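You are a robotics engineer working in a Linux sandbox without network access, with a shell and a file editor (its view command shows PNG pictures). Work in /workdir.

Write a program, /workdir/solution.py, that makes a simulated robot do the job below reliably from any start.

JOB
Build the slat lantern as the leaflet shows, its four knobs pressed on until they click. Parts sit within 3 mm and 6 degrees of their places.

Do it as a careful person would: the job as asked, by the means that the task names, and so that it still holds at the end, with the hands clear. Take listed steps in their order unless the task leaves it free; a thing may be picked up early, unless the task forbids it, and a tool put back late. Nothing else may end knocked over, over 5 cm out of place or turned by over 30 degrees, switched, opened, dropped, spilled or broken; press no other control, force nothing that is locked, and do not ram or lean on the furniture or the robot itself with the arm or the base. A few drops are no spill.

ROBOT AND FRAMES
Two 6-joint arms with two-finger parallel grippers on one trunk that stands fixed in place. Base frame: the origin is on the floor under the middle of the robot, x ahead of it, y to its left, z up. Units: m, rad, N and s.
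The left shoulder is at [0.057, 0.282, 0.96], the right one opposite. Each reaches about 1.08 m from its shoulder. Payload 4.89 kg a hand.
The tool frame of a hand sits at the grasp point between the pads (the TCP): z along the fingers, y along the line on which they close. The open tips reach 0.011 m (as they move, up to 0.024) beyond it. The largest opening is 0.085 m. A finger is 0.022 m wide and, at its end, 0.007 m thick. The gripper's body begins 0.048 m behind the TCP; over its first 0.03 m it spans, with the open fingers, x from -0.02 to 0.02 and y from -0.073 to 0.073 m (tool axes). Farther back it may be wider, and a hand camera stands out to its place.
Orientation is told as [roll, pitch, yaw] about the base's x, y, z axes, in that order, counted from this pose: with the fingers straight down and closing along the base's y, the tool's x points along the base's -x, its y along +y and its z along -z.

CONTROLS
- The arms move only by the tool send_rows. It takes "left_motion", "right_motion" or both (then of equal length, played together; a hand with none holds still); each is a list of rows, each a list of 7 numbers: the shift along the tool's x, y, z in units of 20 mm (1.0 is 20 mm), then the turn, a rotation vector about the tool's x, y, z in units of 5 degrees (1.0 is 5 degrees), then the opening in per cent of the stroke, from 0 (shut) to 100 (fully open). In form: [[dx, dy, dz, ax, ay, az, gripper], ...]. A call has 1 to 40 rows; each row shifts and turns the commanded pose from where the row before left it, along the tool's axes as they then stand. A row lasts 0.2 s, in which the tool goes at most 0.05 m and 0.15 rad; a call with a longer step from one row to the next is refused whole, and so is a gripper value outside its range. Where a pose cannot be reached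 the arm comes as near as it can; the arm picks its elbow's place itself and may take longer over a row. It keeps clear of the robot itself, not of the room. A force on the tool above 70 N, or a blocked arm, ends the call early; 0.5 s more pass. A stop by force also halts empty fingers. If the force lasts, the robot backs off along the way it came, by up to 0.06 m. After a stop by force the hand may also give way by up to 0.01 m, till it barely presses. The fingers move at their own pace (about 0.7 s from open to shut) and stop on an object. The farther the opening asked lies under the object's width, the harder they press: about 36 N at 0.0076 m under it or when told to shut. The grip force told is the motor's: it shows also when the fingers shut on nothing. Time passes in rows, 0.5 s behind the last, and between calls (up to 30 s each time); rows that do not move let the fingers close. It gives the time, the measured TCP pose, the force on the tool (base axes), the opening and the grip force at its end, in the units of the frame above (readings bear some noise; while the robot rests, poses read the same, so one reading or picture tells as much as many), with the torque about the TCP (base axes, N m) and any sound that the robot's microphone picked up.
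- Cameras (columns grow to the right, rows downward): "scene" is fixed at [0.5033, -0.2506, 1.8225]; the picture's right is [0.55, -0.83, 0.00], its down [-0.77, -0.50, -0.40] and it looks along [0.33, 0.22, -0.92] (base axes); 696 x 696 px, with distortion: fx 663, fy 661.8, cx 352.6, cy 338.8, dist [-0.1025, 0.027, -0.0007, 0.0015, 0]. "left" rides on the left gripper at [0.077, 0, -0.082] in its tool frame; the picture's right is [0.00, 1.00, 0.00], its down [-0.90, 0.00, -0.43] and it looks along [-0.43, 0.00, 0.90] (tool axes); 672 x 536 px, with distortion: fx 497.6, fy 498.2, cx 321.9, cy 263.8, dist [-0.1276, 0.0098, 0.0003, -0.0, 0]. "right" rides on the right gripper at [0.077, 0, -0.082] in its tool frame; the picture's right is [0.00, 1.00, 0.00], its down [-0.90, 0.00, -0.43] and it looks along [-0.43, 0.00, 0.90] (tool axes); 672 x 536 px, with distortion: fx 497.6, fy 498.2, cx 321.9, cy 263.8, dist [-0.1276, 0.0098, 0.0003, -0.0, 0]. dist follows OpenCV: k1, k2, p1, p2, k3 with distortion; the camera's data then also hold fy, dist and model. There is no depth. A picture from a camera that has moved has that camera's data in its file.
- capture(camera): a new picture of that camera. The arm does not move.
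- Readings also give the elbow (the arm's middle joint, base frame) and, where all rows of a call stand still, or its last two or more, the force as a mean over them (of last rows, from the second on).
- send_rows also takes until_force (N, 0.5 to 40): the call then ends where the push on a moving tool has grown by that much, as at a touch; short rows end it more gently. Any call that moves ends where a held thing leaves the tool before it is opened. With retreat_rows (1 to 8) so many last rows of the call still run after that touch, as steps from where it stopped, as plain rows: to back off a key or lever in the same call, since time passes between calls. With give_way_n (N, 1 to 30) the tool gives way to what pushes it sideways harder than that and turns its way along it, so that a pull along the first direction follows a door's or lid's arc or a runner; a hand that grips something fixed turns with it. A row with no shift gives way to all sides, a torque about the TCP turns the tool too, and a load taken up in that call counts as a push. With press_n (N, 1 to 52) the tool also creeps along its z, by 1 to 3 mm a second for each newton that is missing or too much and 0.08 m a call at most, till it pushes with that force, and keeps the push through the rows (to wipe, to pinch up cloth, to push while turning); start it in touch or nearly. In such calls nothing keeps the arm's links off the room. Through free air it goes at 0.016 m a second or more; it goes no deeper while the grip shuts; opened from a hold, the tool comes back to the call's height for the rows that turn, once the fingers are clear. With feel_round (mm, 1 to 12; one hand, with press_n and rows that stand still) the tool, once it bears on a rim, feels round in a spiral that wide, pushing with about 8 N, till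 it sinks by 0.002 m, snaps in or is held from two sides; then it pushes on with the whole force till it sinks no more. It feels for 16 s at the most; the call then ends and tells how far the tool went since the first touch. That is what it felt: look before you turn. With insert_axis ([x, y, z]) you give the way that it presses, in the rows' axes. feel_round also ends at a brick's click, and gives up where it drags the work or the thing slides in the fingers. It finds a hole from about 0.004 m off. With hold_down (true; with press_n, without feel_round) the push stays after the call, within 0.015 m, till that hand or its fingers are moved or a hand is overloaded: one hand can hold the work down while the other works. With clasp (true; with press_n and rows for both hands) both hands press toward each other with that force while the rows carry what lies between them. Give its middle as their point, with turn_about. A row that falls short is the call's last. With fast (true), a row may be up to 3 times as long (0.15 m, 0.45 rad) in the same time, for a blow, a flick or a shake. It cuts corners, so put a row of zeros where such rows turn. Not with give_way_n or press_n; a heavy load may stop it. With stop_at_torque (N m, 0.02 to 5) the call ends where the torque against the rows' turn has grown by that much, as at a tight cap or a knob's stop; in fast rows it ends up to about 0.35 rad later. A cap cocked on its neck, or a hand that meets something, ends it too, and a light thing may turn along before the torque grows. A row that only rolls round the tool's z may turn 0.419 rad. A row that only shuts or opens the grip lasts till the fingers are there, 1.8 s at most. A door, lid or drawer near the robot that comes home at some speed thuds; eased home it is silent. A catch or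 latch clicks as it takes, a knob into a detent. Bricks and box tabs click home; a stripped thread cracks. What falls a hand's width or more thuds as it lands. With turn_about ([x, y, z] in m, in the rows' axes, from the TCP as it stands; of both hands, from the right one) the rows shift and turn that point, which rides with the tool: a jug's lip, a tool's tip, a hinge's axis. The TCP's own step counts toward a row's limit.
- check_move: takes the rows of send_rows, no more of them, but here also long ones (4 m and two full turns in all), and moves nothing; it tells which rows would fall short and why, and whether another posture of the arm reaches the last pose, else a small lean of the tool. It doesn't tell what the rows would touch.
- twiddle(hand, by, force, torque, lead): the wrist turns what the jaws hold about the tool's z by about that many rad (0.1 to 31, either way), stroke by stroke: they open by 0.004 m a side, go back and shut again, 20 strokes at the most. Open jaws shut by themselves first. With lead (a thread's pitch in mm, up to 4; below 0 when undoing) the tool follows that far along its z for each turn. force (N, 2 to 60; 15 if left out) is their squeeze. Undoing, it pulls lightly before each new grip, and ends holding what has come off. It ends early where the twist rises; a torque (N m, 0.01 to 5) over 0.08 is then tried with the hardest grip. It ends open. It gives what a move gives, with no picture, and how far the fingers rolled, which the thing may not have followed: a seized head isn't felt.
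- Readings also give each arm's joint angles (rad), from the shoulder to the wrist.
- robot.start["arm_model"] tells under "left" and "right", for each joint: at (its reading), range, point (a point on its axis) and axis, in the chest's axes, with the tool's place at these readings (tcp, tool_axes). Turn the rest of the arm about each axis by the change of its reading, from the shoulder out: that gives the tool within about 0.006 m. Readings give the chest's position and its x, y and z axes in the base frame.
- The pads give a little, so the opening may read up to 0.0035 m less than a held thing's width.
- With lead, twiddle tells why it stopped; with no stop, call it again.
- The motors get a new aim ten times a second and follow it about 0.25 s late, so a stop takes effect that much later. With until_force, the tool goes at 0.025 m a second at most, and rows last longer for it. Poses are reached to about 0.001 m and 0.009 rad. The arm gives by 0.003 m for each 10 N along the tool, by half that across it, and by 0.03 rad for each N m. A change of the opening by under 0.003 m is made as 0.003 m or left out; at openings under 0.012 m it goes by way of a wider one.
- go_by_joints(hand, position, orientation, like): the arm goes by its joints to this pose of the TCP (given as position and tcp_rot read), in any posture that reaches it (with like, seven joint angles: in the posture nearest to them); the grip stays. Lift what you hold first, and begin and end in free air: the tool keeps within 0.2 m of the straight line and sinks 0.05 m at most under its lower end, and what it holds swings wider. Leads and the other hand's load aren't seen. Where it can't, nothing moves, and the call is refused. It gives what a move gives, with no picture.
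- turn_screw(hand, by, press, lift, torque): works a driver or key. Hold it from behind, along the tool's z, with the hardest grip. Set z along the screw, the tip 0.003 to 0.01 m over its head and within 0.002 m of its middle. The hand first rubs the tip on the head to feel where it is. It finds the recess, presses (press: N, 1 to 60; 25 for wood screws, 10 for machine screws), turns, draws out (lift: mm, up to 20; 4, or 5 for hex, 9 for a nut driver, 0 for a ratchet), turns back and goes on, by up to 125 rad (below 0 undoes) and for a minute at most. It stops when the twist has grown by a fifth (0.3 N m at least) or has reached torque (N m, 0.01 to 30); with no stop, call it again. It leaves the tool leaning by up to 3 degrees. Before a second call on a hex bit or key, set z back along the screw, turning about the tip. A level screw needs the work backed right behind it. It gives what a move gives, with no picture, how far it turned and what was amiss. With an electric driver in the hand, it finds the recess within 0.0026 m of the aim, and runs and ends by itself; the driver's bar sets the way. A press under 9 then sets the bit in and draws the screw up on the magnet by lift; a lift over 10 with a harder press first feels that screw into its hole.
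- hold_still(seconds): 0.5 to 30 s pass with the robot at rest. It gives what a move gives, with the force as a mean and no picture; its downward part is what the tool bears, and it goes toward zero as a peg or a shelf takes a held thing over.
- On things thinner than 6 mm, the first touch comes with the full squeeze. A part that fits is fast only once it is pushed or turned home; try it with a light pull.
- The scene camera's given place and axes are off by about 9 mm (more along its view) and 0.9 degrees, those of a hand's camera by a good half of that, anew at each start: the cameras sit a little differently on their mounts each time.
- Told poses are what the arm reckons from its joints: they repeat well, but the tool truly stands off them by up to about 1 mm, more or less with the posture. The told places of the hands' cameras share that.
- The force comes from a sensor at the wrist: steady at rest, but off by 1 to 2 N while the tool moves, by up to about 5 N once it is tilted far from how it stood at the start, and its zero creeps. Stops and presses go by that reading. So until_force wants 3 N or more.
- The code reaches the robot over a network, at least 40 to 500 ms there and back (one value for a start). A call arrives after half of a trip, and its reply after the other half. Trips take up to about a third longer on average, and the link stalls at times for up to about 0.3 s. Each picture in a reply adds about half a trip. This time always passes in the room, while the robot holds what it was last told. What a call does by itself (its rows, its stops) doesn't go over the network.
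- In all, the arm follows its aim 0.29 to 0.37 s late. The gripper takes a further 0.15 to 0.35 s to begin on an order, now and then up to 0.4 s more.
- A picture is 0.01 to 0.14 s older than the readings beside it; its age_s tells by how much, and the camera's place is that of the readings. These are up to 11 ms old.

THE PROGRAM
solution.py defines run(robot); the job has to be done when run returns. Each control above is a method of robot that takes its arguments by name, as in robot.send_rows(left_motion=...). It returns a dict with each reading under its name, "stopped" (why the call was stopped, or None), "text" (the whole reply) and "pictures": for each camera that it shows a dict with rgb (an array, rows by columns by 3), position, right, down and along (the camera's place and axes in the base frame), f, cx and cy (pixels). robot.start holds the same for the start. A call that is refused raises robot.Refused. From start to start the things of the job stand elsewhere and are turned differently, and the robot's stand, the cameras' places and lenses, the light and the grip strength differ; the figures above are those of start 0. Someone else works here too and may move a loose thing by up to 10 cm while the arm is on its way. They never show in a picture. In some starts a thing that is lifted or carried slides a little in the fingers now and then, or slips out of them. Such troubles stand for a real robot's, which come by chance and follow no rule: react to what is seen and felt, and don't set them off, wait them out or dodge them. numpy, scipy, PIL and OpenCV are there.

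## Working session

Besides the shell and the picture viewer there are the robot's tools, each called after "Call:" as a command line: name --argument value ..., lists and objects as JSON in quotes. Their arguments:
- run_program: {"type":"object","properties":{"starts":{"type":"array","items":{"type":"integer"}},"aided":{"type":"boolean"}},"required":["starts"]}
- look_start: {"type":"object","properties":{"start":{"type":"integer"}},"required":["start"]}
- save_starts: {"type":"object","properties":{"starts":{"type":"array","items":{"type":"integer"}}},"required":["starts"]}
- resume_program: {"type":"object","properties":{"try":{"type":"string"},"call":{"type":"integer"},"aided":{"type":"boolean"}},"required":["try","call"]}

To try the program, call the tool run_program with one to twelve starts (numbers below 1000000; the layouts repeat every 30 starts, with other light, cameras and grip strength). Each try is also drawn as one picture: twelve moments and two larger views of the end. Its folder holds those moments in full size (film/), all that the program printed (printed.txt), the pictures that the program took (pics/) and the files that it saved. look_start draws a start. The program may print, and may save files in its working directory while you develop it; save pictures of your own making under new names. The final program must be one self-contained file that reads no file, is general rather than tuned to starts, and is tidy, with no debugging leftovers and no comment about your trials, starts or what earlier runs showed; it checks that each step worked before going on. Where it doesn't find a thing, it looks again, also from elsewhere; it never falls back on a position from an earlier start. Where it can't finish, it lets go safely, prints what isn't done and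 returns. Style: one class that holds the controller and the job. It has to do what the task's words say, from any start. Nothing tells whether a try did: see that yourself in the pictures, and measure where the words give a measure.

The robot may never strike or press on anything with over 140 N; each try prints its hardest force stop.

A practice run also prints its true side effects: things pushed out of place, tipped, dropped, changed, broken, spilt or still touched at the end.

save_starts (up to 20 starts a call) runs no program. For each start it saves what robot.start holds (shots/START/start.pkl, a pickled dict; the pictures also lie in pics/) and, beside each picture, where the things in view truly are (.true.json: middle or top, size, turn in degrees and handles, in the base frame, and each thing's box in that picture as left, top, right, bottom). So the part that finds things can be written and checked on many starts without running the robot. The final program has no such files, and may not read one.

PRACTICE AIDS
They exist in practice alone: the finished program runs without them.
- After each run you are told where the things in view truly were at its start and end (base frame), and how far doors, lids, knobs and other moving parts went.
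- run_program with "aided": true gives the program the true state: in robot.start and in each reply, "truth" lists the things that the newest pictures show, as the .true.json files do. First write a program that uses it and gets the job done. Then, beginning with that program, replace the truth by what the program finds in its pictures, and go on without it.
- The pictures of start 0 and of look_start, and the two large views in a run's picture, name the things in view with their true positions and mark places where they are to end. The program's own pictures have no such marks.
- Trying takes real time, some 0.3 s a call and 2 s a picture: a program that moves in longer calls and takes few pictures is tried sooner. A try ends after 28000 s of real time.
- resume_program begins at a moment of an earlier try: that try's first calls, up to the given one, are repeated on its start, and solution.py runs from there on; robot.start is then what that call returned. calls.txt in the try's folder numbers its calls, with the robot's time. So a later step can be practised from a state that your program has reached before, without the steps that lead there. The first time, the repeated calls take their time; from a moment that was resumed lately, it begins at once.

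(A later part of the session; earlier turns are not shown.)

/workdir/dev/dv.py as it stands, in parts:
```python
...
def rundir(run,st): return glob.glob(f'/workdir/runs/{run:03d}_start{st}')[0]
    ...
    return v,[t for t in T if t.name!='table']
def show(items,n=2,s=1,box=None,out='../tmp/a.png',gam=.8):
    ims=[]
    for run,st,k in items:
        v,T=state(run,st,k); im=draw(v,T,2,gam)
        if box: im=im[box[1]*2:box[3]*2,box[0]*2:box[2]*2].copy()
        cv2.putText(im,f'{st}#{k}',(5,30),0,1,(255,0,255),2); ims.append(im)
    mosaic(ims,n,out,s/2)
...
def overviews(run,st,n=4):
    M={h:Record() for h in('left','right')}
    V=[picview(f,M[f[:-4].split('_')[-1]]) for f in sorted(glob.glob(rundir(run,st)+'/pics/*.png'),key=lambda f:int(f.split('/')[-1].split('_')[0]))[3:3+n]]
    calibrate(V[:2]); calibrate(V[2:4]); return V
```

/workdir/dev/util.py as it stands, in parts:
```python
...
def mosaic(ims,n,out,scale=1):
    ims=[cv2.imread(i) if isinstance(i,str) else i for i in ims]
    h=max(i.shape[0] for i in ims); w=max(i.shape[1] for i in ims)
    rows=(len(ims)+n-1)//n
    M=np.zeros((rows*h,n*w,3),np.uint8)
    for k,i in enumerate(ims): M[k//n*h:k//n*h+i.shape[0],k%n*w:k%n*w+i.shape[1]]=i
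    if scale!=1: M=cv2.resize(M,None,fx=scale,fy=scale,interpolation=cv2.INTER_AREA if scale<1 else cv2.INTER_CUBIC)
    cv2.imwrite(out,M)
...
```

Call:
run_program --starts '[136,144,145,146,147,148,149,150,151,152,153,154]'

```text
start 136: the program ran to its end; ended at 1396 s after 799 calls; force stops 0; side effects: none; picture: runs/036_start136/film.png
truly, at the start (base frame, m): lantern base middle [0.825, 0.076, 0.754], turned -79.0 degrees; candle dish middle [1.037, -0.205, 0.75], turned -104.0 degrees; pillar candle middle [0.726, -0.189, 0.775], turned -30.0 degrees; corner post middle [0.857, -0.114, 0.83], turned -91.0 degrees; corner post middle [0.734, -0.113, 0.83], turned -1.0 degrees; door post middle [0.919, -0.115, 0.83], turned -91.0 degrees; door post middle [0.796, -0.114, 0.83], turned 89.0 degrees; red slat middle [0.821, 0.273, 0.765], turned -79.0 degrees; red slat middle [0.699, 0.249, 0.765], turned -79.0 degrees; red slat middle [0.912, 0.291, 0.765], turned -79.0 degrees; yellow slat middle [0.76, 0.261, 0.765], turned -79.0 degrees; yellow slat middle [0.942, 0.297, 0.765], turned -79.0 degrees; yellow slat middle [0.851, 0.279, 0.765], turned -79.0 degrees; teal slat middle [0.729, 0.255, 0.765], turned -79.0 degrees; teal slat middle [0.881, 0.285, 0.765], turned -79.0 degrees; teal slat middle [0.79, 0.267, 0.765], turned -79.0 degrees
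truly, at the end (base frame, m): lantern base middle [0.702, 0.033, 0.754], turned -85.0 degrees; candle dish middle [0.702, 0.033, 0.773], turned -83.0 degrees; pillar candle middle [0.702, 0.033, 0.803], turned -39.0 degrees; corner post middle [0.653, -0.027, 0.832], turned 5.0 degrees; corner post middle [0.762, -0.017, 0.832], turned 95.0 degrees; door post middle [0.752, 0.092, 0.832], turned -85.0 degrees; door post middle [0.643, 0.083, 0.832], turned -85.0 degrees; red slat middle [0.708, -0.023, 0.787], turned 5.0 degrees; red slat middle [0.648, 0.027, 0.787], turned -85.0 degrees; red slat middle [0.757, 0.038, 0.787], turned -85.0 degrees; yellow slat middle [0.757, 0.038, 0.826], turned -85.0 degrees; yellow slat middle [0.708, -0.022, 0.826], turned 5.0 degrees; teal slat middle [0.757, 0.038, 0.865], turned -85.0 degrees; teal slat middle [0.708, -0.022, 0.865], turned 6.0 degrees; lantern top middle [0.703, 0.032, 0.917], turned 5.0 degrees; post knob middle [0.653, -0.027, 0.912], turned 90.0 degrees
looking for the dish
dish: in the recess
candle: in the dish
corner post: in the back left socket
the corner post has slid in the fingers
looking for the corner post
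corner post: in the back right socket
door post: in the front right socket
door post: in the front left socket
red slat: in the left grooves
red slat: in the back grooves
red slat: in the right grooves
yellow slat: in the left grooves
yellow slat: in the back grooves
yellow slat: in the right grooves
teal slat: in the left grooves
teal slat: in the back grooves
teal slat: in the right grooves
frame: in its place over the pins
knob: in its place on a pin
the knob has slipped out of the fingers
looking for the knob
knob: in its place on a pin
knob: in its place on a pin
knob: in its place on a pin
The lantern is built.

start 144: the program ran to its end; ended at 1072 s after 692 calls; force stops 0; side effects: none; picture: runs/036_start144/film.png
truly, at the start (base frame, m): lantern base middle [0.768, -0.028, 0.754], turned 5.0 degrees; candle dish middle [0.967, -0.263, 0.75], turned 70.0 degrees; pillar candle middle [0.811, -0.369, 0.775], turned 79.0 degrees; corner post middle [0.898, -0.182, 0.83], turned -91.0 degrees; corner post middle [0.774, -0.179, 0.83], turned -1.0 degrees; door post middle [0.96, -0.183, 0.83], turned -91.0 degrees; door post middle [0.836, -0.18, 0.83], turned 89.0 degrees; red slat middle [0.875, 0.148, 0.765], turned -94.0 degrees; red slat middle [0.752, 0.156, 0.765], turned -94.0 degrees; red slat middle [0.968, 0.142, 0.765], turned -94.0 degrees; yellow slat middle [0.814, 0.152, 0.765], turned -94.0 degrees; yellow slat middle [0.999, 0.14, 0.765], turned -94.0 degrees; yellow slat middle [0.906, 0.146, 0.765], turned -94.0 degrees; teal slat middle [0.783, 0.154, 0.765], turned -94.0 degrees; teal slat middle [0.937, 0.144, 0.765], turned -94.0 degrees; teal slat middle [0.844, 0.15, 0.765], turned -94.0 degrees
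truly, at the end (base frame, m): lantern base middle [0.728, -0.021, 0.754], turned 7.0 degrees; candle dish middle [0.728, -0.02, 0.773], turned 47.0 degrees; pillar candle middle [0.728, -0.021, 0.803], turned 101.0 degrees; corner post middle [0.667, 0.027, 0.832], turned -83.0 degrees; corner post middle [0.68, -0.082, 0.832], turned 7.0 degrees; door post middle [0.79, -0.069, 0.832], turned -173.0 degrees; door post middle [0.776, 0.041, 0.832], turned -173.0 degrees; red slat middle [0.674, -0.027, 0.787], turned -83.0 degrees; red slat middle [0.735, -0.075, 0.787], turned 7.0 degrees; yellow slat middle [0.735, -0.076, 0.826], turned 7.0 degrees; teal slat middle [0.735, -0.076, 0.865], turned 7.0 degrees; lantern top middle [0.729, -0.021, 0.917], turned -83.0 degrees; post knob middle [0.68, -0.082, 0.912], turned 93.0 degrees; post knob middle [0.667, 0.027, 0.912], turned -97.0 degrees; post knob middle [0.79, -0.069, 0.912], turned -180.0 degrees; post knob middle [0.776, 0.041, 0.912], turned -60.0 degrees
dish: in the recess
candle: in the dish
corner post: in the back left socket
corner post: in the back right socket
the door post has slid in the fingers
looking for the door post
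door post: in the front right socket
door post: in the front left socket
red slat: in the left grooves
red slat: in the back grooves
red slat: in the right grooves
yellow slat: in the left grooves
yellow slat: in the back grooves
yellow slat: in the right grooves
teal slat: in the left grooves
teal slat: in the back grooves
teal slat: in the right grooves
frame: in its place over the pins
looking for the knob
knob: in its place on a pin
knob: in its place on a pin
knob: in its place on a pin
knob: in its place on a pin
The lantern is built.

start 145: the program ran to its end; ended at 1320 s after 777 calls; force stops 0; side effects: none; picture: runs/036_start145/film.png
truly, at the start (base frame, m): lantern base middle [0.91, -0.125, 0.754], turned -103.0 degrees; candle dish middle [0.686, -0.177, 0.75], turned 45.0 degrees; pillar candle middle [0.987, -0.445, 0.775], turned 116.0 degrees; corner post middle [0.856, -0.305, 0.83], turned -90.0 degrees; corner post middle [0.732, -0.305, 0.83], turned 0.0 degrees; door post middle [0.918, -0.305, 0.83], turned -90.0 degrees; door post middle [0.794, -0.305, 0.83], turned 90.0 degrees; red slat middle [0.825, 0.055, 0.765], turned -90.0 degrees; red slat middle [0.701, 0.055, 0.765], turned -90.0 degrees; red slat middle [0.918, 0.055, 0.765], turned -90.0 degrees; yellow slat middle [0.763, 0.055, 0.765], turned -90.0 degrees; yellow slat middle [0.949, 0.055, 0.765], turned -90.0 degrees; yellow slat middle [0.856, 0.055, 0.765], turned -90.0 degrees; teal slat middle [0.732, 0.055, 0.765], turned -90.0 degrees; teal slat middle [0.887, 0.055, 0.765], turned -90.0 degrees; teal slat middle [0.794, 0.055, 0.765], turned -90.0 degrees
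truly, at the end (base frame, m): lantern base middle [0.695, -0.068, 0.754], turned -100.0 degrees; candle dish middle [0.695, -0.069, 0.773], turned 67.0 degrees; pillar candle middle [0.694, -0.069, 0.803], turned 165.0 degrees; corner post middle [0.759, -0.024, 0.832], turned 170.0 degrees; corner post middle [0.74, -0.132, 0.832], turned 80.0 degrees; door post middle [0.651, -0.005, 0.832], turned -10.0 degrees; door post middle [0.631, -0.113, 0.832], turned -10.0 degrees; red slat middle [0.75, -0.078, 0.787], turned -101.0 degrees; red slat middle [0.686, -0.122, 0.787], turned -10.0 degrees; yellow slat middle [0.686, -0.122, 0.826], turned 170.0 degrees; yellow slat middle [0.749, -0.078, 0.826], turned -101.0 degrees; teal slat middle [0.686, -0.122, 0.865], turned -10.0 degrees; teal slat middle [0.749, -0.078, 0.865], turned -100.0 degrees; lantern top middle [0.695, -0.068, 0.917], turned -100.0 degrees; post knob middle [0.651, -0.005, 0.912], turned -86.0 degrees; post knob middle [0.74, -0.132, 0.912], turned 31.0 degrees
looking for the base
the base is not to be found
looking for the base
the base is not to be found
looking for the base
dish: in the recess
candle: in the dish
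corner post: in the back right socket
corner post: in the back left socket
door post: in the front right socket
door post: in the front left socket
looking for the base
red slat: in the left grooves
red slat: in the back grooves
red slat: in the right grooves
yellow slat: in the left grooves
yellow slat: in the back grooves
yellow slat: in the right grooves
teal slat: in the left grooves
teal slat: in the back grooves
teal slat: in the right grooves
frame: in its place over the pins
knob: in its place on a pin
knob: in its place on a pin
knob: in its place on a pin
knob: in its place on a pin
The lantern is built.

start 146: the program ran to its end; ended at 1099 s after 683 calls; force stops 0; side effects: none; picture: runs/036_start146/film.png
truly, at the start (base frame, m): lantern base middle [0.842, 0.1, 0.754], turned 178.0 degrees; candle dish middle [0.694, 0.137, 0.75], turned 66.0 degrees; pillar candle middle [0.78, -0.036, 0.775], turned 13.0 degrees; corner post middle [0.834, -0.122, 0.83], turned -79.0 degrees; corner post middle [0.712, -0.147, 0.83], turned 11.0 degrees; door post middle [0.895, -0.11, 0.83], turned -79.0 degrees; door post middle [0.773, -0.135, 0.83], turned 101.0 degrees; red slat middle [0.825, 0.255, 0.765], turned -90.0 degrees; red slat middle [0.701, 0.255, 0.765], turned -90.0 degrees; red slat middle [0.918, 0.255, 0.765], turned -90.0 degrees; yellow slat middle [0.763, 0.255, 0.765], turned -90.0 degrees; yellow slat middle [0.949, 0.255, 0.765], turned -90.0 degrees; yellow slat middle [0.856, 0.255, 0.765], turned -90.0 degrees; teal slat middle [0.732, 0.255, 0.765], turned -90.0 degrees; teal slat middle [0.887, 0.255, 0.765], turned -90.0 degrees; teal slat middle [0.794, 0.255, 0.765], turned -90.0 degrees
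truly, at the end (base frame, m): lantern base middle [0.713, 0.011, 0.754], turned -176.0 degrees; candle dish middle [0.713, 0.01, 0.773], turned 54.0 degrees; pillar candle middle [0.713, 0.01, 0.803], turned 16.0 degrees; corner post middle [0.662, -0.048, 0.832], turned 3.0 degrees; corner post middle [0.772, -0.04, 0.832], turned 94.0 degrees; door post middle [0.765, 0.069, 0.832], turned -86.0 degrees; door post middle [0.655, 0.062, 0.832], turned -86.0 degrees; red slat middle [0.717, -0.044, 0.787], turned 4.0 degrees; red slat middle [0.659, 0.007, 0.787], turned -86.0 degrees; red slat middle [0.768, 0.015, 0.787], turned -87.0 degrees; yellow slat middle [0.768, 0.014, 0.826], turned -86.0 degrees; yellow slat middle [0.717, -0.044, 0.826], turned 4.0 degrees; teal slat middle [0.768, 0.015, 0.865], turned -86.0 degrees; teal slat middle [0.716, -0.044, 0.865], turned 4.0 degrees; lantern top middle [0.713, 0.01, 0.917], turned 4.0 degrees; post knob middle [0.655, 0.062, 0.912], turned 41.0 degrees
dish: in the recess
candle: in the dish
corner post: in the back left socket
corner post: in the back right socket
door post: in the front right socket
door post: in the front left socket
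red slat: in the left grooves
red slat: in the back grooves
red slat: in the right grooves
yellow slat: in the left grooves
yellow slat: in the back grooves
yellow slat: in the right grooves
teal slat: in the left grooves
teal slat: in the back grooves
teal slat: in the right grooves
frame: in its place over the pins
knob: in its place on a pin
knob: in its place on a pin
knob: in its place on a pin
knob: in its place on a pin
The lantern is built.

start 147: the program ran to its end; ended at 1319 s after 818 calls; force stops 0; side effects: none; picture: runs/036_start147/film.png
truly, at the start (base frame, m): lantern base middle [0.865, 0.003, 0.754], turned 88.0 degrees; candle dish middle [0.706, 0.084, 0.75], turned 60.0 degrees; pillar candle middle [1.031, -0.362, 0.775], turned 120.0 degrees; corner post middle [0.847, -0.163, 0.83], turned -88.0 degrees; corner post middle [0.723, -0.168, 0.83], turned 2.0 degrees; door post middle [0.909, -0.161, 0.83], turned -88.0 degrees; door post middle [0.785, -0.166, 0.83], turned 92.0 degrees; red slat middle [0.82, 0.22, 0.765], turned -81.0 degrees; red slat middle [0.698, 0.2, 0.765], turned -81.0 degrees; red slat middle [0.912, 0.235, 0.765], turned -81.0 degrees; yellow slat middle [0.759, 0.21, 0.765], turned -81.0 degrees; yellow slat middle [0.942, 0.24, 0.765], turned -81.0 degrees; yellow slat middle [0.851, 0.225, 0.765], turned -81.0 degrees; teal slat middle [0.728, 0.205, 0.765], turned -81.0 degrees; teal slat middle [0.881, 0.23, 0.765], turned -81.0 degrees; teal slat middle [0.789, 0.215, 0.765], turned -81.0 degrees
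truly, at the end (base frame, m): lantern base middle [0.725, -0.018, 0.754], turned 87.0 degrees; candle dish middle [0.725, -0.019, 0.773], turned 58.0 degrees; pillar candle middle [0.724, -0.019, 0.803], turned 149.0 degrees; corner post middle [0.783, 0.034, 0.832], turned 177.0 degrees; corner post middle [0.777, -0.075, 0.832], turned 87.0 degrees; door post middle [0.672, 0.04, 0.832], turned -2.0 degrees; door post middle [0.667, -0.07, 0.832], turned -3.0 degrees; red slat middle [0.78, -0.021, 0.787], turned -93.0 degrees; red slat middle [0.723, -0.073, 0.787], turned -3.0 degrees; yellow slat middle [0.722, -0.073, 0.826], turned -3.0 degrees; yellow slat middle [0.78, -0.021, 0.826], turned -93.0 degrees; teal slat middle [0.723, -0.073, 0.865], turned -3.0 degrees; teal slat middle [0.78, -0.021, 0.865], turned -93.0 degrees; lantern top middle [0.725, -0.018, 0.917], turned 87.0 degrees; post knob middle [0.667, -0.07, 0.912], turned -41.0 degrees; post knob middle [0.777, -0.075, 0.912], turned -48.0 degrees
dish: in the recess
candle: in the dish
corner post: in the back right socket
corner post: in the back left socket
door post: in the front right socket
looking for the door post
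the door post won't go into the front left socket
door post: in the front left socket
red slat: in the left grooves
red slat: in the back grooves
red slat: in the right grooves
yellow slat: in the left grooves
yellow slat: in the back grooves
yellow slat: in the right grooves
teal slat: in the left grooves
teal slat: in the back grooves
teal slat: in the right grooves
frame: in its place over the pins
knob: in its place on a pin
knob: in its place on a pin
knob: in its place on a pin
knob: in its place on a pin
The lantern is built.

start 148: the program ran to its end; ended at 1075 s after 656 calls; force stops 0; side effects: none; picture: runs/036_start148/film.png
truly, at the start (base frame, m): lantern base middle [0.779, -0.132, 0.754], turned 18.0 degrees; candle dish middle [0.883, -0.538, 0.75], turned -29.0 degrees; pillar candle middle [0.978, -0.074, 0.775], turned 145.0 degrees; corner post middle [0.866, -0.311, 0.83], turned -98.0 degrees; corner post middle [0.743, -0.294, 0.83], turned -8.0 degrees; door post middle [0.928, -0.319, 0.83], turned -98.0 degrees; door post middle [0.805, -0.303, 0.83], turned 82.0 degrees; red slat middle [0.854, 0.07, 0.765], turned -94.0 degrees; red slat middle [0.731, 0.079, 0.765], turned -94.0 degrees; red slat middle [0.947, 0.064, 0.765], turned -94.0 degrees; yellow slat middle [0.792, 0.075, 0.765], turned -94.0 degrees; yellow slat middle [0.978, 0.061, 0.765], turned -94.0 degrees; yellow slat middle [0.885, 0.068, 0.765], turned -94.0 degrees; teal slat middle [0.761, 0.077, 0.765], turned -94.0 degrees; teal slat middle [0.916, 0.066, 0.765], turned -94.0 degrees; teal slat middle [0.823, 0.073, 0.765], turned -94.0 degrees
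truly, at the end (base frame, m): lantern base middle [0.705, -0.088, 0.754], turned 19.0 degrees; candle dish middle [0.705, -0.088, 0.773], turned 5.0 degrees; pillar candle middle [0.705, -0.088, 0.803], turned 165.0 degrees; corner post middle [0.74, -0.018, 0.832], turned -161.0 degrees; corner post middle [0.775, -0.123, 0.832], turned 109.0 degrees; door post middle [0.635, -0.054, 0.832], turned 19.0 degrees; door post middle [0.67, -0.158, 0.832], turned 18.0 degrees; red slat middle [0.757, -0.07, 0.787], turned -71.0 degrees; red slat middle [0.723, -0.14, 0.787], turned -161.0 degrees; red slat middle [0.687, -0.036, 0.787], turned 19.0 degrees; yellow slat middle [0.722, -0.141, 0.826], turned -161.0 degrees; yellow slat middle [0.687, -0.036, 0.826], turned 19.0 degrees; yellow slat middle [0.757, -0.07, 0.826], turned -71.0 degrees; teal slat middle [0.723, -0.14, 0.865], turned 19.0 degrees; teal slat middle [0.757, -0.071, 0.865], turned 109.0 degrees; lantern top middle [0.705, -0.088, 0.917], turned -71.0 degrees
dish: in the recess
candle: in the dish
corner post: in the back right socket
corner post: in the back left socket
door post: in the front right socket
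door post: in the front left socket
red slat: in the left grooves
red slat: in the back grooves
red slat: in the right grooves
yellow slat: in the left grooves
yellow slat: in the back grooves
yellow slat: in the right grooves
teal slat: in the left grooves
teal slat: in the back grooves
teal slat: in the right grooves
frame: in its place over the pins
knob: in its place on a pin
knob: in its place on a pin
knob: in its place on a pin
knob: in its place on a pin
The lantern is built.

start 149: the program ran to its end; ended at 1196 s after 675 calls; force stops 0; side effects: none; picture: runs/036_start149/film.png
truly, at the start (base frame, m): lantern base middle [0.827, -0.035, 0.754], turned 35.0 degrees; candle dish middle [0.944, -0.36, 0.75], turned 67.0 degrees; pillar candle middle [0.669, -0.283, 0.775], turned 100.0 degrees; corner post middle [0.899, -0.214, 0.83], turned -94.0 degrees; corner post middle [0.775, -0.206, 0.83], turned -4.0 degrees; door post middle [0.961, -0.218, 0.83], turned -94.0 degrees; door post middle [0.837, -0.21, 0.83], turned 86.0 degrees; red slat middle [0.802, 0.183, 0.765], turned -81.0 degrees; red slat middle [0.68, 0.163, 0.765], turned -81.0 degrees; red slat middle [0.894, 0.198, 0.765], turned -81.0 degrees; yellow slat middle [0.741, 0.173, 0.765], turned -81.0 degrees; yellow slat middle [0.924, 0.203, 0.765], turned -81.0 degrees; yellow slat middle [0.833, 0.188, 0.765], turned -81.0 degrees; teal slat middle [0.71, 0.168, 0.765], turned -81.0 degrees; teal slat middle [0.863, 0.193, 0.765], turned -81.0 degrees; teal slat middle [0.771, 0.178, 0.765], turned -81.0 degrees
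truly, at the end (base frame, m): lantern base middle [0.726, -0.017, 0.754], turned 35.0 degrees; candle dish middle [0.726, -0.018, 0.773], turned 87.0 degrees; pillar candle middle [0.725, -0.018, 0.803], turned 120.0 degrees; corner post middle [0.739, 0.059, 0.832], turned -144.0 degrees; corner post middle [0.803, -0.03, 0.832], turned 125.0 degrees; door post middle [0.65, -0.005, 0.832], turned 35.0 degrees; door post middle [0.713, -0.094, 0.832], turned 35.0 degrees; red slat middle [0.771, 0.015, 0.787], turned -55.0 degrees; red slat middle [0.758, -0.062, 0.787], turned -145.0 degrees; red slat middle [0.694, 0.027, 0.787], turned 35.0 degrees; yellow slat middle [0.758, -0.062, 0.826], turned 35.0 degrees; yellow slat middle [0.694, 0.027, 0.826], turned 35.0 degrees; yellow slat middle [0.771, 0.014, 0.826], turned -55.0 degrees; teal slat middle [0.758, -0.062, 0.865], turned 35.0 degrees; teal slat middle [0.771, 0.015, 0.865], turned -54.0 degrees; lantern top middle [0.726, -0.017, 0.917], turned 125.0 degrees
dish: in the recess
candle: in the dish
corner post: in the back right socket
corner post: in the back left socket
door post: in the front right socket
door post: in the front left socket
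red slat: in the left grooves
red slat: in the back grooves
red slat: in the right grooves
yellow slat: in the left grooves
yellow slat: in the back grooves
yellow slat: in the right grooves
teal slat: in the left grooves
teal slat: in the back grooves
teal slat: in the right grooves
frame: in its place over the pins
knob: in its place on a pin
knob: in its place on a pin
knob: in its place on a pin
knob: in its place on a pin
The lantern is built.

start 150: the program ran to its end; ended at 993 s after 609 calls; force stops 0; side effects: none; picture: runs/036_start150/film.png
truly, at the start (base frame, m): lantern base middle [0.777, -0.062, 0.754], turned -17.0 degrees; candle dish middle [0.785, -0.349, 0.75], turned 149.0 degrees; pillar candle middle [0.839, -0.426, 0.775], turned -113.0 degrees; corner post middle [0.844, -0.207, 0.83], turned -88.0 degrees; corner post middle [0.72, -0.21, 0.83], turned 2.0 degrees; door post middle [0.906, -0.205, 0.83], turned -88.0 degrees; door post middle [0.782, -0.209, 0.83], turned 92.0 degrees; red slat middle [0.799, 0.114, 0.765], turned -87.0 degrees; red slat middle [0.675, 0.108, 0.765], turned -87.0 degrees; red slat middle [0.891, 0.12, 0.765], turned -87.0 degrees; yellow slat middle [0.737, 0.111, 0.765], turned -87.0 degrees; yellow slat middle [0.922, 0.121, 0.765], turned -87.0 degrees; yellow slat middle [0.829, 0.116, 0.765], turned -87.0 degrees; teal slat middle [0.706, 0.109, 0.765], turned -87.0 degrees; teal slat middle [0.86, 0.118, 0.765], turned -87.0 degrees; teal slat middle [0.768, 0.113, 0.765], turned -87.0 degrees
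truly, at the end (base frame, m): lantern base middle [0.708, -0.05, 0.754], turned -17.0 degrees; candle dish middle [0.707, -0.05, 0.773], turned 162.0 degrees; pillar candle middle [0.707, -0.05, 0.803], turned -84.0 degrees; corner post middle [0.777, -0.013, 0.832], turned 163.0 degrees; corner post middle [0.745, -0.119, 0.832], turned 73.0 degrees; door post middle [0.671, 0.019, 0.832], turned -17.0 degrees; door post middle [0.639, -0.086, 0.832], turned -17.0 degrees; red slat middle [0.76, -0.066, 0.787], turned -107.0 degrees; red slat middle [0.692, -0.103, 0.787], turned -17.0 degrees; red slat middle [0.724, 0.003, 0.787], turned -17.0 degrees; yellow slat middle [0.692, -0.103, 0.826], turned -17.0 degrees; yellow slat middle [0.724, 0.002, 0.826], turned -17.0 degrees; yellow slat middle [0.761, -0.065, 0.826], turned -106.0 degrees; teal slat middle [0.692, -0.103, 0.865], turned -17.0 degrees; teal slat middle [0.724, 0.003, 0.865], turned -17.0 degrees; teal slat middle [0.761, -0.065, 0.865], turned -107.0 degrees
dish: in the recess
candle: in the dish
corner post: in the back right socket
corner post: in the back left socket
door post: in the front right socket
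door post: in the front left socket
red slat: in the left grooves
red slat: in the back grooves
red slat: in the right grooves
yellow slat: in the left grooves
yellow slat: in the back grooves
yellow slat: in the right grooves
teal slat: in the left grooves
teal slat: in the back grooves
teal slat: in the right grooves
frame: in its place over the pins
knob: in its place on a pin
knob: in its place on a pin
knob: in its place on a pin
knob: in its place on a pin
The lantern is built.

start 151: the program ran to its end; ended at 597 s after 182 calls; force stops 0; side effects: lantern dish on the floor; picture: runs/036_start151/film.png
truly, at the start (base frame, m): lantern base middle [0.755, 0.034, 0.754], turned -106.0 degrees; candle dish middle [0.694, -0.392, 0.75], turned 61.0 degrees; pillar candle middle [0.827, -0.218, 0.775], turned -71.0 degrees; corner post middle [0.856, -0.105, 0.83], turned -90.0 degrees; corner post middle [0.732, -0.105, 0.83], turned 0.0 degrees; door post middle [0.918, -0.105, 0.83], turned -90.0 degrees; door post middle [0.794, -0.105, 0.83], turned 90.0 degrees; red slat middle [0.86, 0.232, 0.765], turned -87.0 degrees; red slat middle [0.736, 0.227, 0.765], turned -87.0 degrees; red slat middle [0.952, 0.236, 0.765], turned -87.0 degrees; yellow slat middle [0.798, 0.229, 0.765], turned -87.0 degrees; yellow slat middle [0.983, 0.238, 0.765], turned -87.0 degrees; yellow slat middle [0.891, 0.234, 0.765], turned -87.0 degrees; teal slat middle [0.767, 0.228, 0.765], turned -87.0 degrees; teal slat middle [0.922, 0.235, 0.765], turned -87.0 degrees; teal slat middle [0.829, 0.231, 0.765], turned -87.0 degrees
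truly, at the end (base frame, m): lantern base middle [0.715, 0.023, 0.754], turned -107.0 degrees; candle dish middle [0.256, -0.085, 0.01], turned -21.0 degrees; pillar candle middle [0.827, -0.218, 0.775], turned -71.0 degrees; corner post middle [0.856, -0.105, 0.83], turned -90.0 degrees; corner post middle [0.732, -0.105, 0.83], turned 0.0 degrees; door post middle [0.918, -0.105, 0.83], turned -90.0 degrees; door post middle [0.794, -0.105, 0.83], turned 90.0 degrees; red slat middle [0.86, 0.232, 0.765], turned -87.0 degrees; red slat middle [0.736, 0.227, 0.765], turned -87.0 degrees; red slat middle [0.952, 0.236, 0.765], turned -87.0 degrees; yellow slat middle [0.798, 0.229, 0.765], turned -87.0 degrees; yellow slat middle [0.983, 0.238, 0.765], turned -87.0 degrees; yellow slat middle [0.891, 0.234, 0.765], turned -87.0 degrees; teal slat middle [0.767, 0.228, 0.765], turned -87.0 degrees; teal slat middle [0.922, 0.235, 0.765], turned -87.0 degrees; teal slat middle [0.829, 0.231, 0.765], turned -87.0 degrees
the dish has slipped out of the fingers
looking for the dish
the dish is not to be found
looking for the dish
looking for the dish
looking for the dish
the dish is not to be found
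looking for the dish
the dish is not to be found
looking for the dish
Stopped: the dish is not to be found
Not done: dish, candle, corner post, door post, corner post, door post, red slat, yellow slat, teal slat, red slat, yellow slat, teal slat, red slat, yellow slat, teal slat, frame, knob, knob's click, knob, knob's click, knob, knob's click, knob, knob's click

start 152: the program ran to its end; ended at 1413 s after 793 calls; force stops 0; side effects: none; picture: runs/036_start152/film.png
truly, at the start (base frame, m): lantern base middle [0.893, -0.127, 0.754], turned 44.0 degrees; candle dish middle [0.932, -0.587, 0.75], turned -48.0 degrees; pillar candle middle [0.758, -0.459, 0.775], turned 142.0 degrees; corner post middle [0.856, -0.305, 0.83], turned -90.0 degrees; corner post middle [0.732, -0.305, 0.83], turned 0.0 degrees; door post middle [0.918, -0.305, 0.83], turned -90.0 degrees; door post middle [0.794, -0.305, 0.83], turned 90.0 degrees; red slat middle [0.883, 0.083, 0.765], turned -89.0 degrees; red slat middle [0.759, 0.081, 0.765], turned -89.0 degrees; red slat middle [0.976, 0.085, 0.765], turned -89.0 degrees; yellow slat middle [0.821, 0.082, 0.765], turned -89.0 degrees; yellow slat middle [1.007, 0.085, 0.765], turned -89.0 degrees; yellow slat middle [0.914, 0.084, 0.765], turned -89.0 degrees; teal slat middle [0.79, 0.081, 0.765], turned -89.0 degrees; teal slat middle [0.945, 0.084, 0.765], turned -89.0 degrees; teal slat middle [0.852, 0.082, 0.765], turned -89.0 degrees
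truly, at the end (base frame, m): lantern base middle [0.767, -0.096, 0.754], turned 20.0 degrees; candle dish middle [0.766, -0.096, 0.773], turned -43.0 degrees; pillar candle middle [0.765, -0.096, 0.803], turned 147.0 degrees; corner post middle [0.838, -0.129, 0.832], turned 110.0 degrees; corner post middle [0.734, -0.167, 0.832], turned 20.0 degrees; door post middle [0.799, -0.026, 0.832], turned -70.0 degrees; door post middle [0.696, -0.064, 0.832], turned -70.0 degrees; red slat middle [0.786, -0.148, 0.787], turned -160.0 degrees; red slat middle [0.715, -0.116, 0.787], turned -69.0 degrees; red slat middle [0.819, -0.078, 0.787], turned -70.0 degrees; yellow slat middle [0.715, -0.116, 0.826], turned -70.0 degrees; yellow slat middle [0.819, -0.078, 0.826], turned -70.0 degrees; yellow slat middle [0.786, -0.148, 0.826], turned -160.0 degrees; teal slat middle [0.715, -0.116, 0.865], turned -69.0 degrees; teal slat middle [0.819, -0.078, 0.865], turned -70.0 degrees; teal slat middle [0.786, -0.147, 0.865], turned 20.0 degrees
dish: in the recess
candle: in the dish
corner post: in the back right socket
the corner post has slid in the fingers
looking for the corner post
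corner post: in the back left socket
door post: in the front right socket
door post: in the front left socket
red slat: in the left grooves
red slat: in the back grooves
red slat: in the right grooves
yellow slat: in the left grooves
yellow slat: in the back grooves
yellow slat: in the right grooves
the teal slat has slipped out of the fingers
looking for the teal slat
the teal slat has slid in the fingers
looking for the teal slat
teal slat: in the left grooves
teal slat: in the back grooves
looking for the base
teal slat: in the right grooves
frame: in its place over the pins
knob: in its place on a pin
knob: in its place on a pin
the knob has slipped out of the fingers
looking for the knob
knob: in its place on a pin
knob: in its place on a pin
The lantern is built.

start 153: the program ran to its end; ended at 1140 s after 658 calls; force stops 0; side effects: none; picture: runs/036_start153/film.png
truly, at the start (base frame, m): lantern base middle [0.928, 0.008, 0.754], turned 93.0 degrees; candle dish middle [0.995, -0.339, 0.75], turned -23.0 degrees; pillar candle middle [0.777, -0.399, 0.775], turned 38.0 degrees; corner post middle [0.85, -0.157, 0.83], turned -84.0 degrees; corner post middle [0.727, -0.17, 0.83], turned 6.0 degrees; door post middle [0.911, -0.15, 0.83], turned -84.0 degrees; door post middle [0.788, -0.163, 0.83], turned 96.0 degrees; red slat middle [0.808, 0.188, 0.765], turned -86.0 degrees; red slat middle [0.684, 0.178, 0.765], turned -86.0 degrees; red slat middle [0.9, 0.195, 0.765], turned -86.0 degrees; yellow slat middle [0.746, 0.183, 0.765], turned -86.0 degrees; yellow slat middle [0.931, 0.197, 0.765], turned -86.0 degrees; yellow slat middle [0.839, 0.19, 0.765], turned -86.0 degrees; teal slat middle [0.715, 0.18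, 0.765], turned -86.0 degrees; teal slat middle [0.869, 0.192, 0.765], turned -86.0 degrees; teal slat middle [0.777, 0.185, 0.765], turned -86.0 degrees
truly, at the end (base frame, m): lantern base middle [0.729, -0.006, 0.754], turned 90.0 degrees; candle dish middle [0.728, -0.005, 0.773], turned -9.0 degrees; pillar candle middle [0.728, -0.005, 0.803], turned 69.0 degrees; corner post middle [0.674, -0.06, 0.832], turned 0.0 degrees; corner post middle [0.784, -0.061, 0.832], turned 89.0 degrees; door post middle [0.785, 0.049, 0.832], turned -90.0 degrees; door post middle [0.675, 0.05, 0.832], turned -90.0 degrees; red slat middle [0.729, -0.06, 0.787], turned 0.0 degrees; red slat middle [0.784, -0.006, 0.787], turned -91.0 degrees; yellow slat middle [0.784, -0.007, 0.826], turned -90.0 degrees; yellow slat middle [0.729, -0.061, 0.826], turned 0.0 degrees; teal slat middle [0.784, -0.006, 0.865], turned -90.0 degrees; teal slat middle [0.729, -0.06, 0.865], turned 0.0 degrees; lantern top middle [0.729, -0.005, 0.917], turned 0.0 degrees; post knob middle [0.674, -0.06, 0.912], turned -16.0 degrees; post knob middle [0.675, 0.05, 0.912], turned 112.0 degrees
dish: in the recess
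candle: in the dish
corner post: in the back left socket
corner post: in the back right socket
door post: in the front right socket
door post: in the front left socket
red slat: in the left grooves
red slat: in the back grooves
red slat: in the right grooves
yellow slat: in the left grooves
yellow slat: in the back grooves
yellow slat: in the right grooves
teal slat: in the left grooves
teal slat: in the back grooves
teal slat: in the right grooves
frame: in its place over the pins
knob: in its place on a pin
knob: in its place on a pin
knob: in its place on a pin
knob: in its place on a pin
The lantern is built.

start 154: the program ran to its end; ended at 1205 s after 779 calls; force stops 0; side effects: none; picture: runs/036_start154/film.png
truly, at the start (base frame, m): lantern base middle [0.82, 0.022, 0.754], turned -89.0 degrees; candle dish middle [0.681, 0.02, 0.75], turned 144.0 degrees; pillar candle middle [0.983, 0.063, 0.775], turned -127.0 degrees; corner post middle [0.877, -0.112, 0.83], turned -86.0 degrees; corner post middle [0.753, -0.122, 0.83], turned 4.0 degrees; door post middle [0.939, -0.108, 0.83], turned -86.0 degrees; door post middle [0.815, -0.117, 0.83], turned 94.0 degrees; red slat middle [0.874, 0.234, 0.765], turned -103.0 degrees; red slat middle [0.754, 0.261, 0.765], turned -103.0 degrees; red slat middle [0.965, 0.213, 0.765], turned -103.0 degrees; yellow slat middle [0.814, 0.247, 0.765], turned -103.0 degrees; yellow slat middle [0.995, 0.206, 0.765], turned -103.0 degrees; yellow slat middle [0.905, 0.227, 0.765], turned -103.0 degrees; teal slat middle [0.784, 0.254, 0.765], turned -103.0 degrees; teal slat middle [0.935, 0.22, 0.765], turned -103.0 degrees; teal slat middle [0.844, 0.241, 0.765], turned -103.0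 degrees
truly, at the end (base frame, m): lantern base middle [0.711, 0.017, 0.754], turned -95.0 degrees; candle dish middle [0.71, 0.017, 0.773], turned 139.0 degrees; pillar candle middle [0.71, 0.017, 0.803], turned -132.0 degrees; corner post middle [0.651, -0.033, 0.832], turned -5.0 degrees; corner post middle [0.761, -0.042, 0.832], turned 85.0 degrees; door post middle [0.77, 0.067, 0.832], turned -95.0 degrees; red slat middle [0.706, -0.038, 0.787], turned 176.0 degrees; red slat middle [0.655, 0.022, 0.787], turned 85.0 degrees; red slat middle [0.765, 0.012, 0.787], turned 85.0 degrees; yellow slat middle [0.765, 0.013, 0.826], turned 85.0 degrees; yellow slat middle [0.706, -0.038, 0.826], turned 175.0 degrees; teal slat middle [0.765, 0.012, 0.865], turned 85.0 degrees; teal slat middle [0.706, -0.037, 0.865], turned 175.0 degrees; lantern top middle [0.711, 0.017, 0.917], turned 175.0 degrees; post knob middle [0.77, 0.067, 0.912], turned -87.0 degrees; post knob middle [0.651, -0.033, 0.912], turned -78.0 degrees
dish: in the recess
candle: in the dish
corner post: in the back left socket
corner post: in the back right socket
door post: in the front right socket
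door post: in the front left socket
red slat: in the left grooves
red slat: in the back grooves
red slat: in the right grooves
yellow slat: in the left grooves
yellow slat: in the back grooves
yellow slat: in the right grooves
teal slat: in the left grooves
teal slat: in the back grooves
teal slat: in the right grooves
frame: in its place over the pins
knob: in its place on a pin
knob: in its place on a pin
knob: in its place on a pin
the knob has slipped out of the fingers
looking for the knob
knob: in its place on a pin
The lantern is built.
```

```bash
cd /workdir/dev; cat ../tmp/t75.txt; cat > pm.py <<'EOF'
# pm.py run start from to [scale] [step]: mosaic of the program's pictures
from dv import *
run,st,a,b=map(int,sys.argv[1:5]); sc=float(sys.argv[5]) if len(sys.argv)>5 else .4; ims=[]
for f in sorted(glob.glob(rundir(run,st)+'/pics/*.png'),key=lambda f:int(f.split('/')[-1].split('_')[0])):
    n=int(f.split('/')[-1].split('_')[0])
    if a<=n<=b: im=cv2.imread(f); cv2.putText(im,f.split('/')[-1][:5],(5,50),0,1.6,(255,0,255),3); ims.append(im)
mosaic(ims[::int(sys.argv[6]) if len(sys.argv)>6 else 1],int(1900/672/sc),'../tmp/a.png',sc)
EOF
python pm.py 36 151 45 150 .35; sed -n 44,60p ../runs/036_start151/calls.txt | tr '\n' ';'
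```

```text
0pL:cscc 1pL:cscc 2pU:Sc 3pU:cs 4pL:cscc 5pL:cscc 6pL:Sccc 7pL:cscc 8pL:cscc 9pL:Scc 10bL:cscc 11bU:c 12bU:cs 13bL:cscc 14bL:[taken up]!FAIL 15bL:cscc 16bL:cscc 17bL:cscc 18bL:cscc 19bL:ccc 20pU:cs 21pL:cscc 22pL:Scc 23pL:cscc 24pL:cscc 25pU:cs 26pL:cscc 27pL:cscc 28pL:cscc 29pU:cs 30sU:[taken up]!FAIL 31sL:cscc 32sU:cs 33sL:cscc 34sU:cs 35sL:cscc 36sU:cs 37sL:[taken up]!FAIL 38sL:ccc 39sL:cscc
fail 3 max cpu 149
44 87.9 s send_rows;45 89.6 s send_rows;46 91.8 s send_rows;47 94.6 s send_rows;48 94.7 s capture;49 97.7 s send_rows;50 97.8 s capture;51 100.8 s send_rows;52 100.9 s capture;53 118.2 s send_rows;54 118.3 s capture;55 121.4 s send_rows;56 121.5 s capture;57 124.5 s send_rows;58 124.6 s capture;59 140.4 s send_rows;60 140.4 s capture;
```

View /workdir/tmp/a.png

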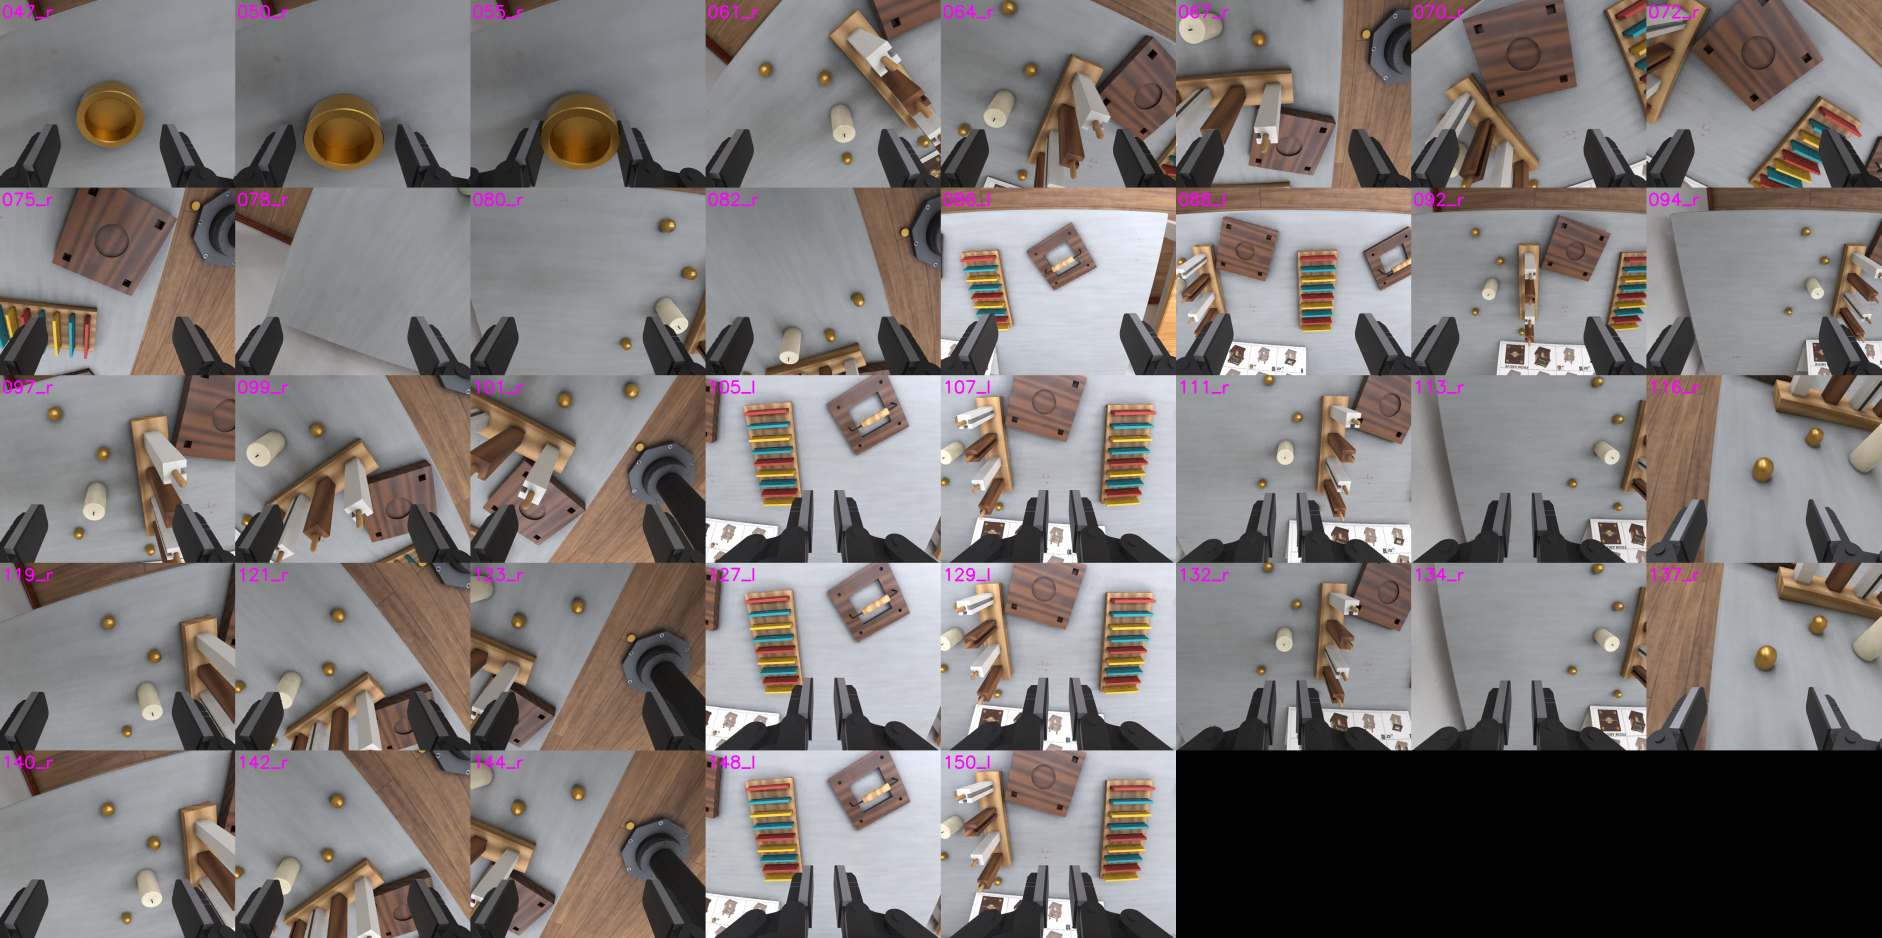

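```bash
cd /workdir/dev; python pm.py 36 145 1 190 .3; ls ../runs/036_start145/pics | grep png | sed -n 4,70p | tr '\n' ' ' | sed 's/ight.png//g; s/eft.png//g'
```

```text
004_l 006_l 010_r 013_r 016_r 018_r 021_r 024_r 027_r 032_r 035_r 042_r 053_r 056_r 059_r 062_r 074_r 077_r 079_r 082_r 086_l 088_l 092_r 094_r 097_r 100_r 102_r 105_r 109_l 111_l 115_r 117_r 121_l 123_l 127_r 129_r 131_r 134_r 136_r 138_r 142_r 144_r 154_r 156_r 159_r 162_r 166_r 168_r 173_r 179_r 182_r 185_r 187_r 191_r 194_r 200_r 212_r 214_r 217_r 220_r 224_r 226_r 232_r 244_r 246_r 250_r 252_r 
```

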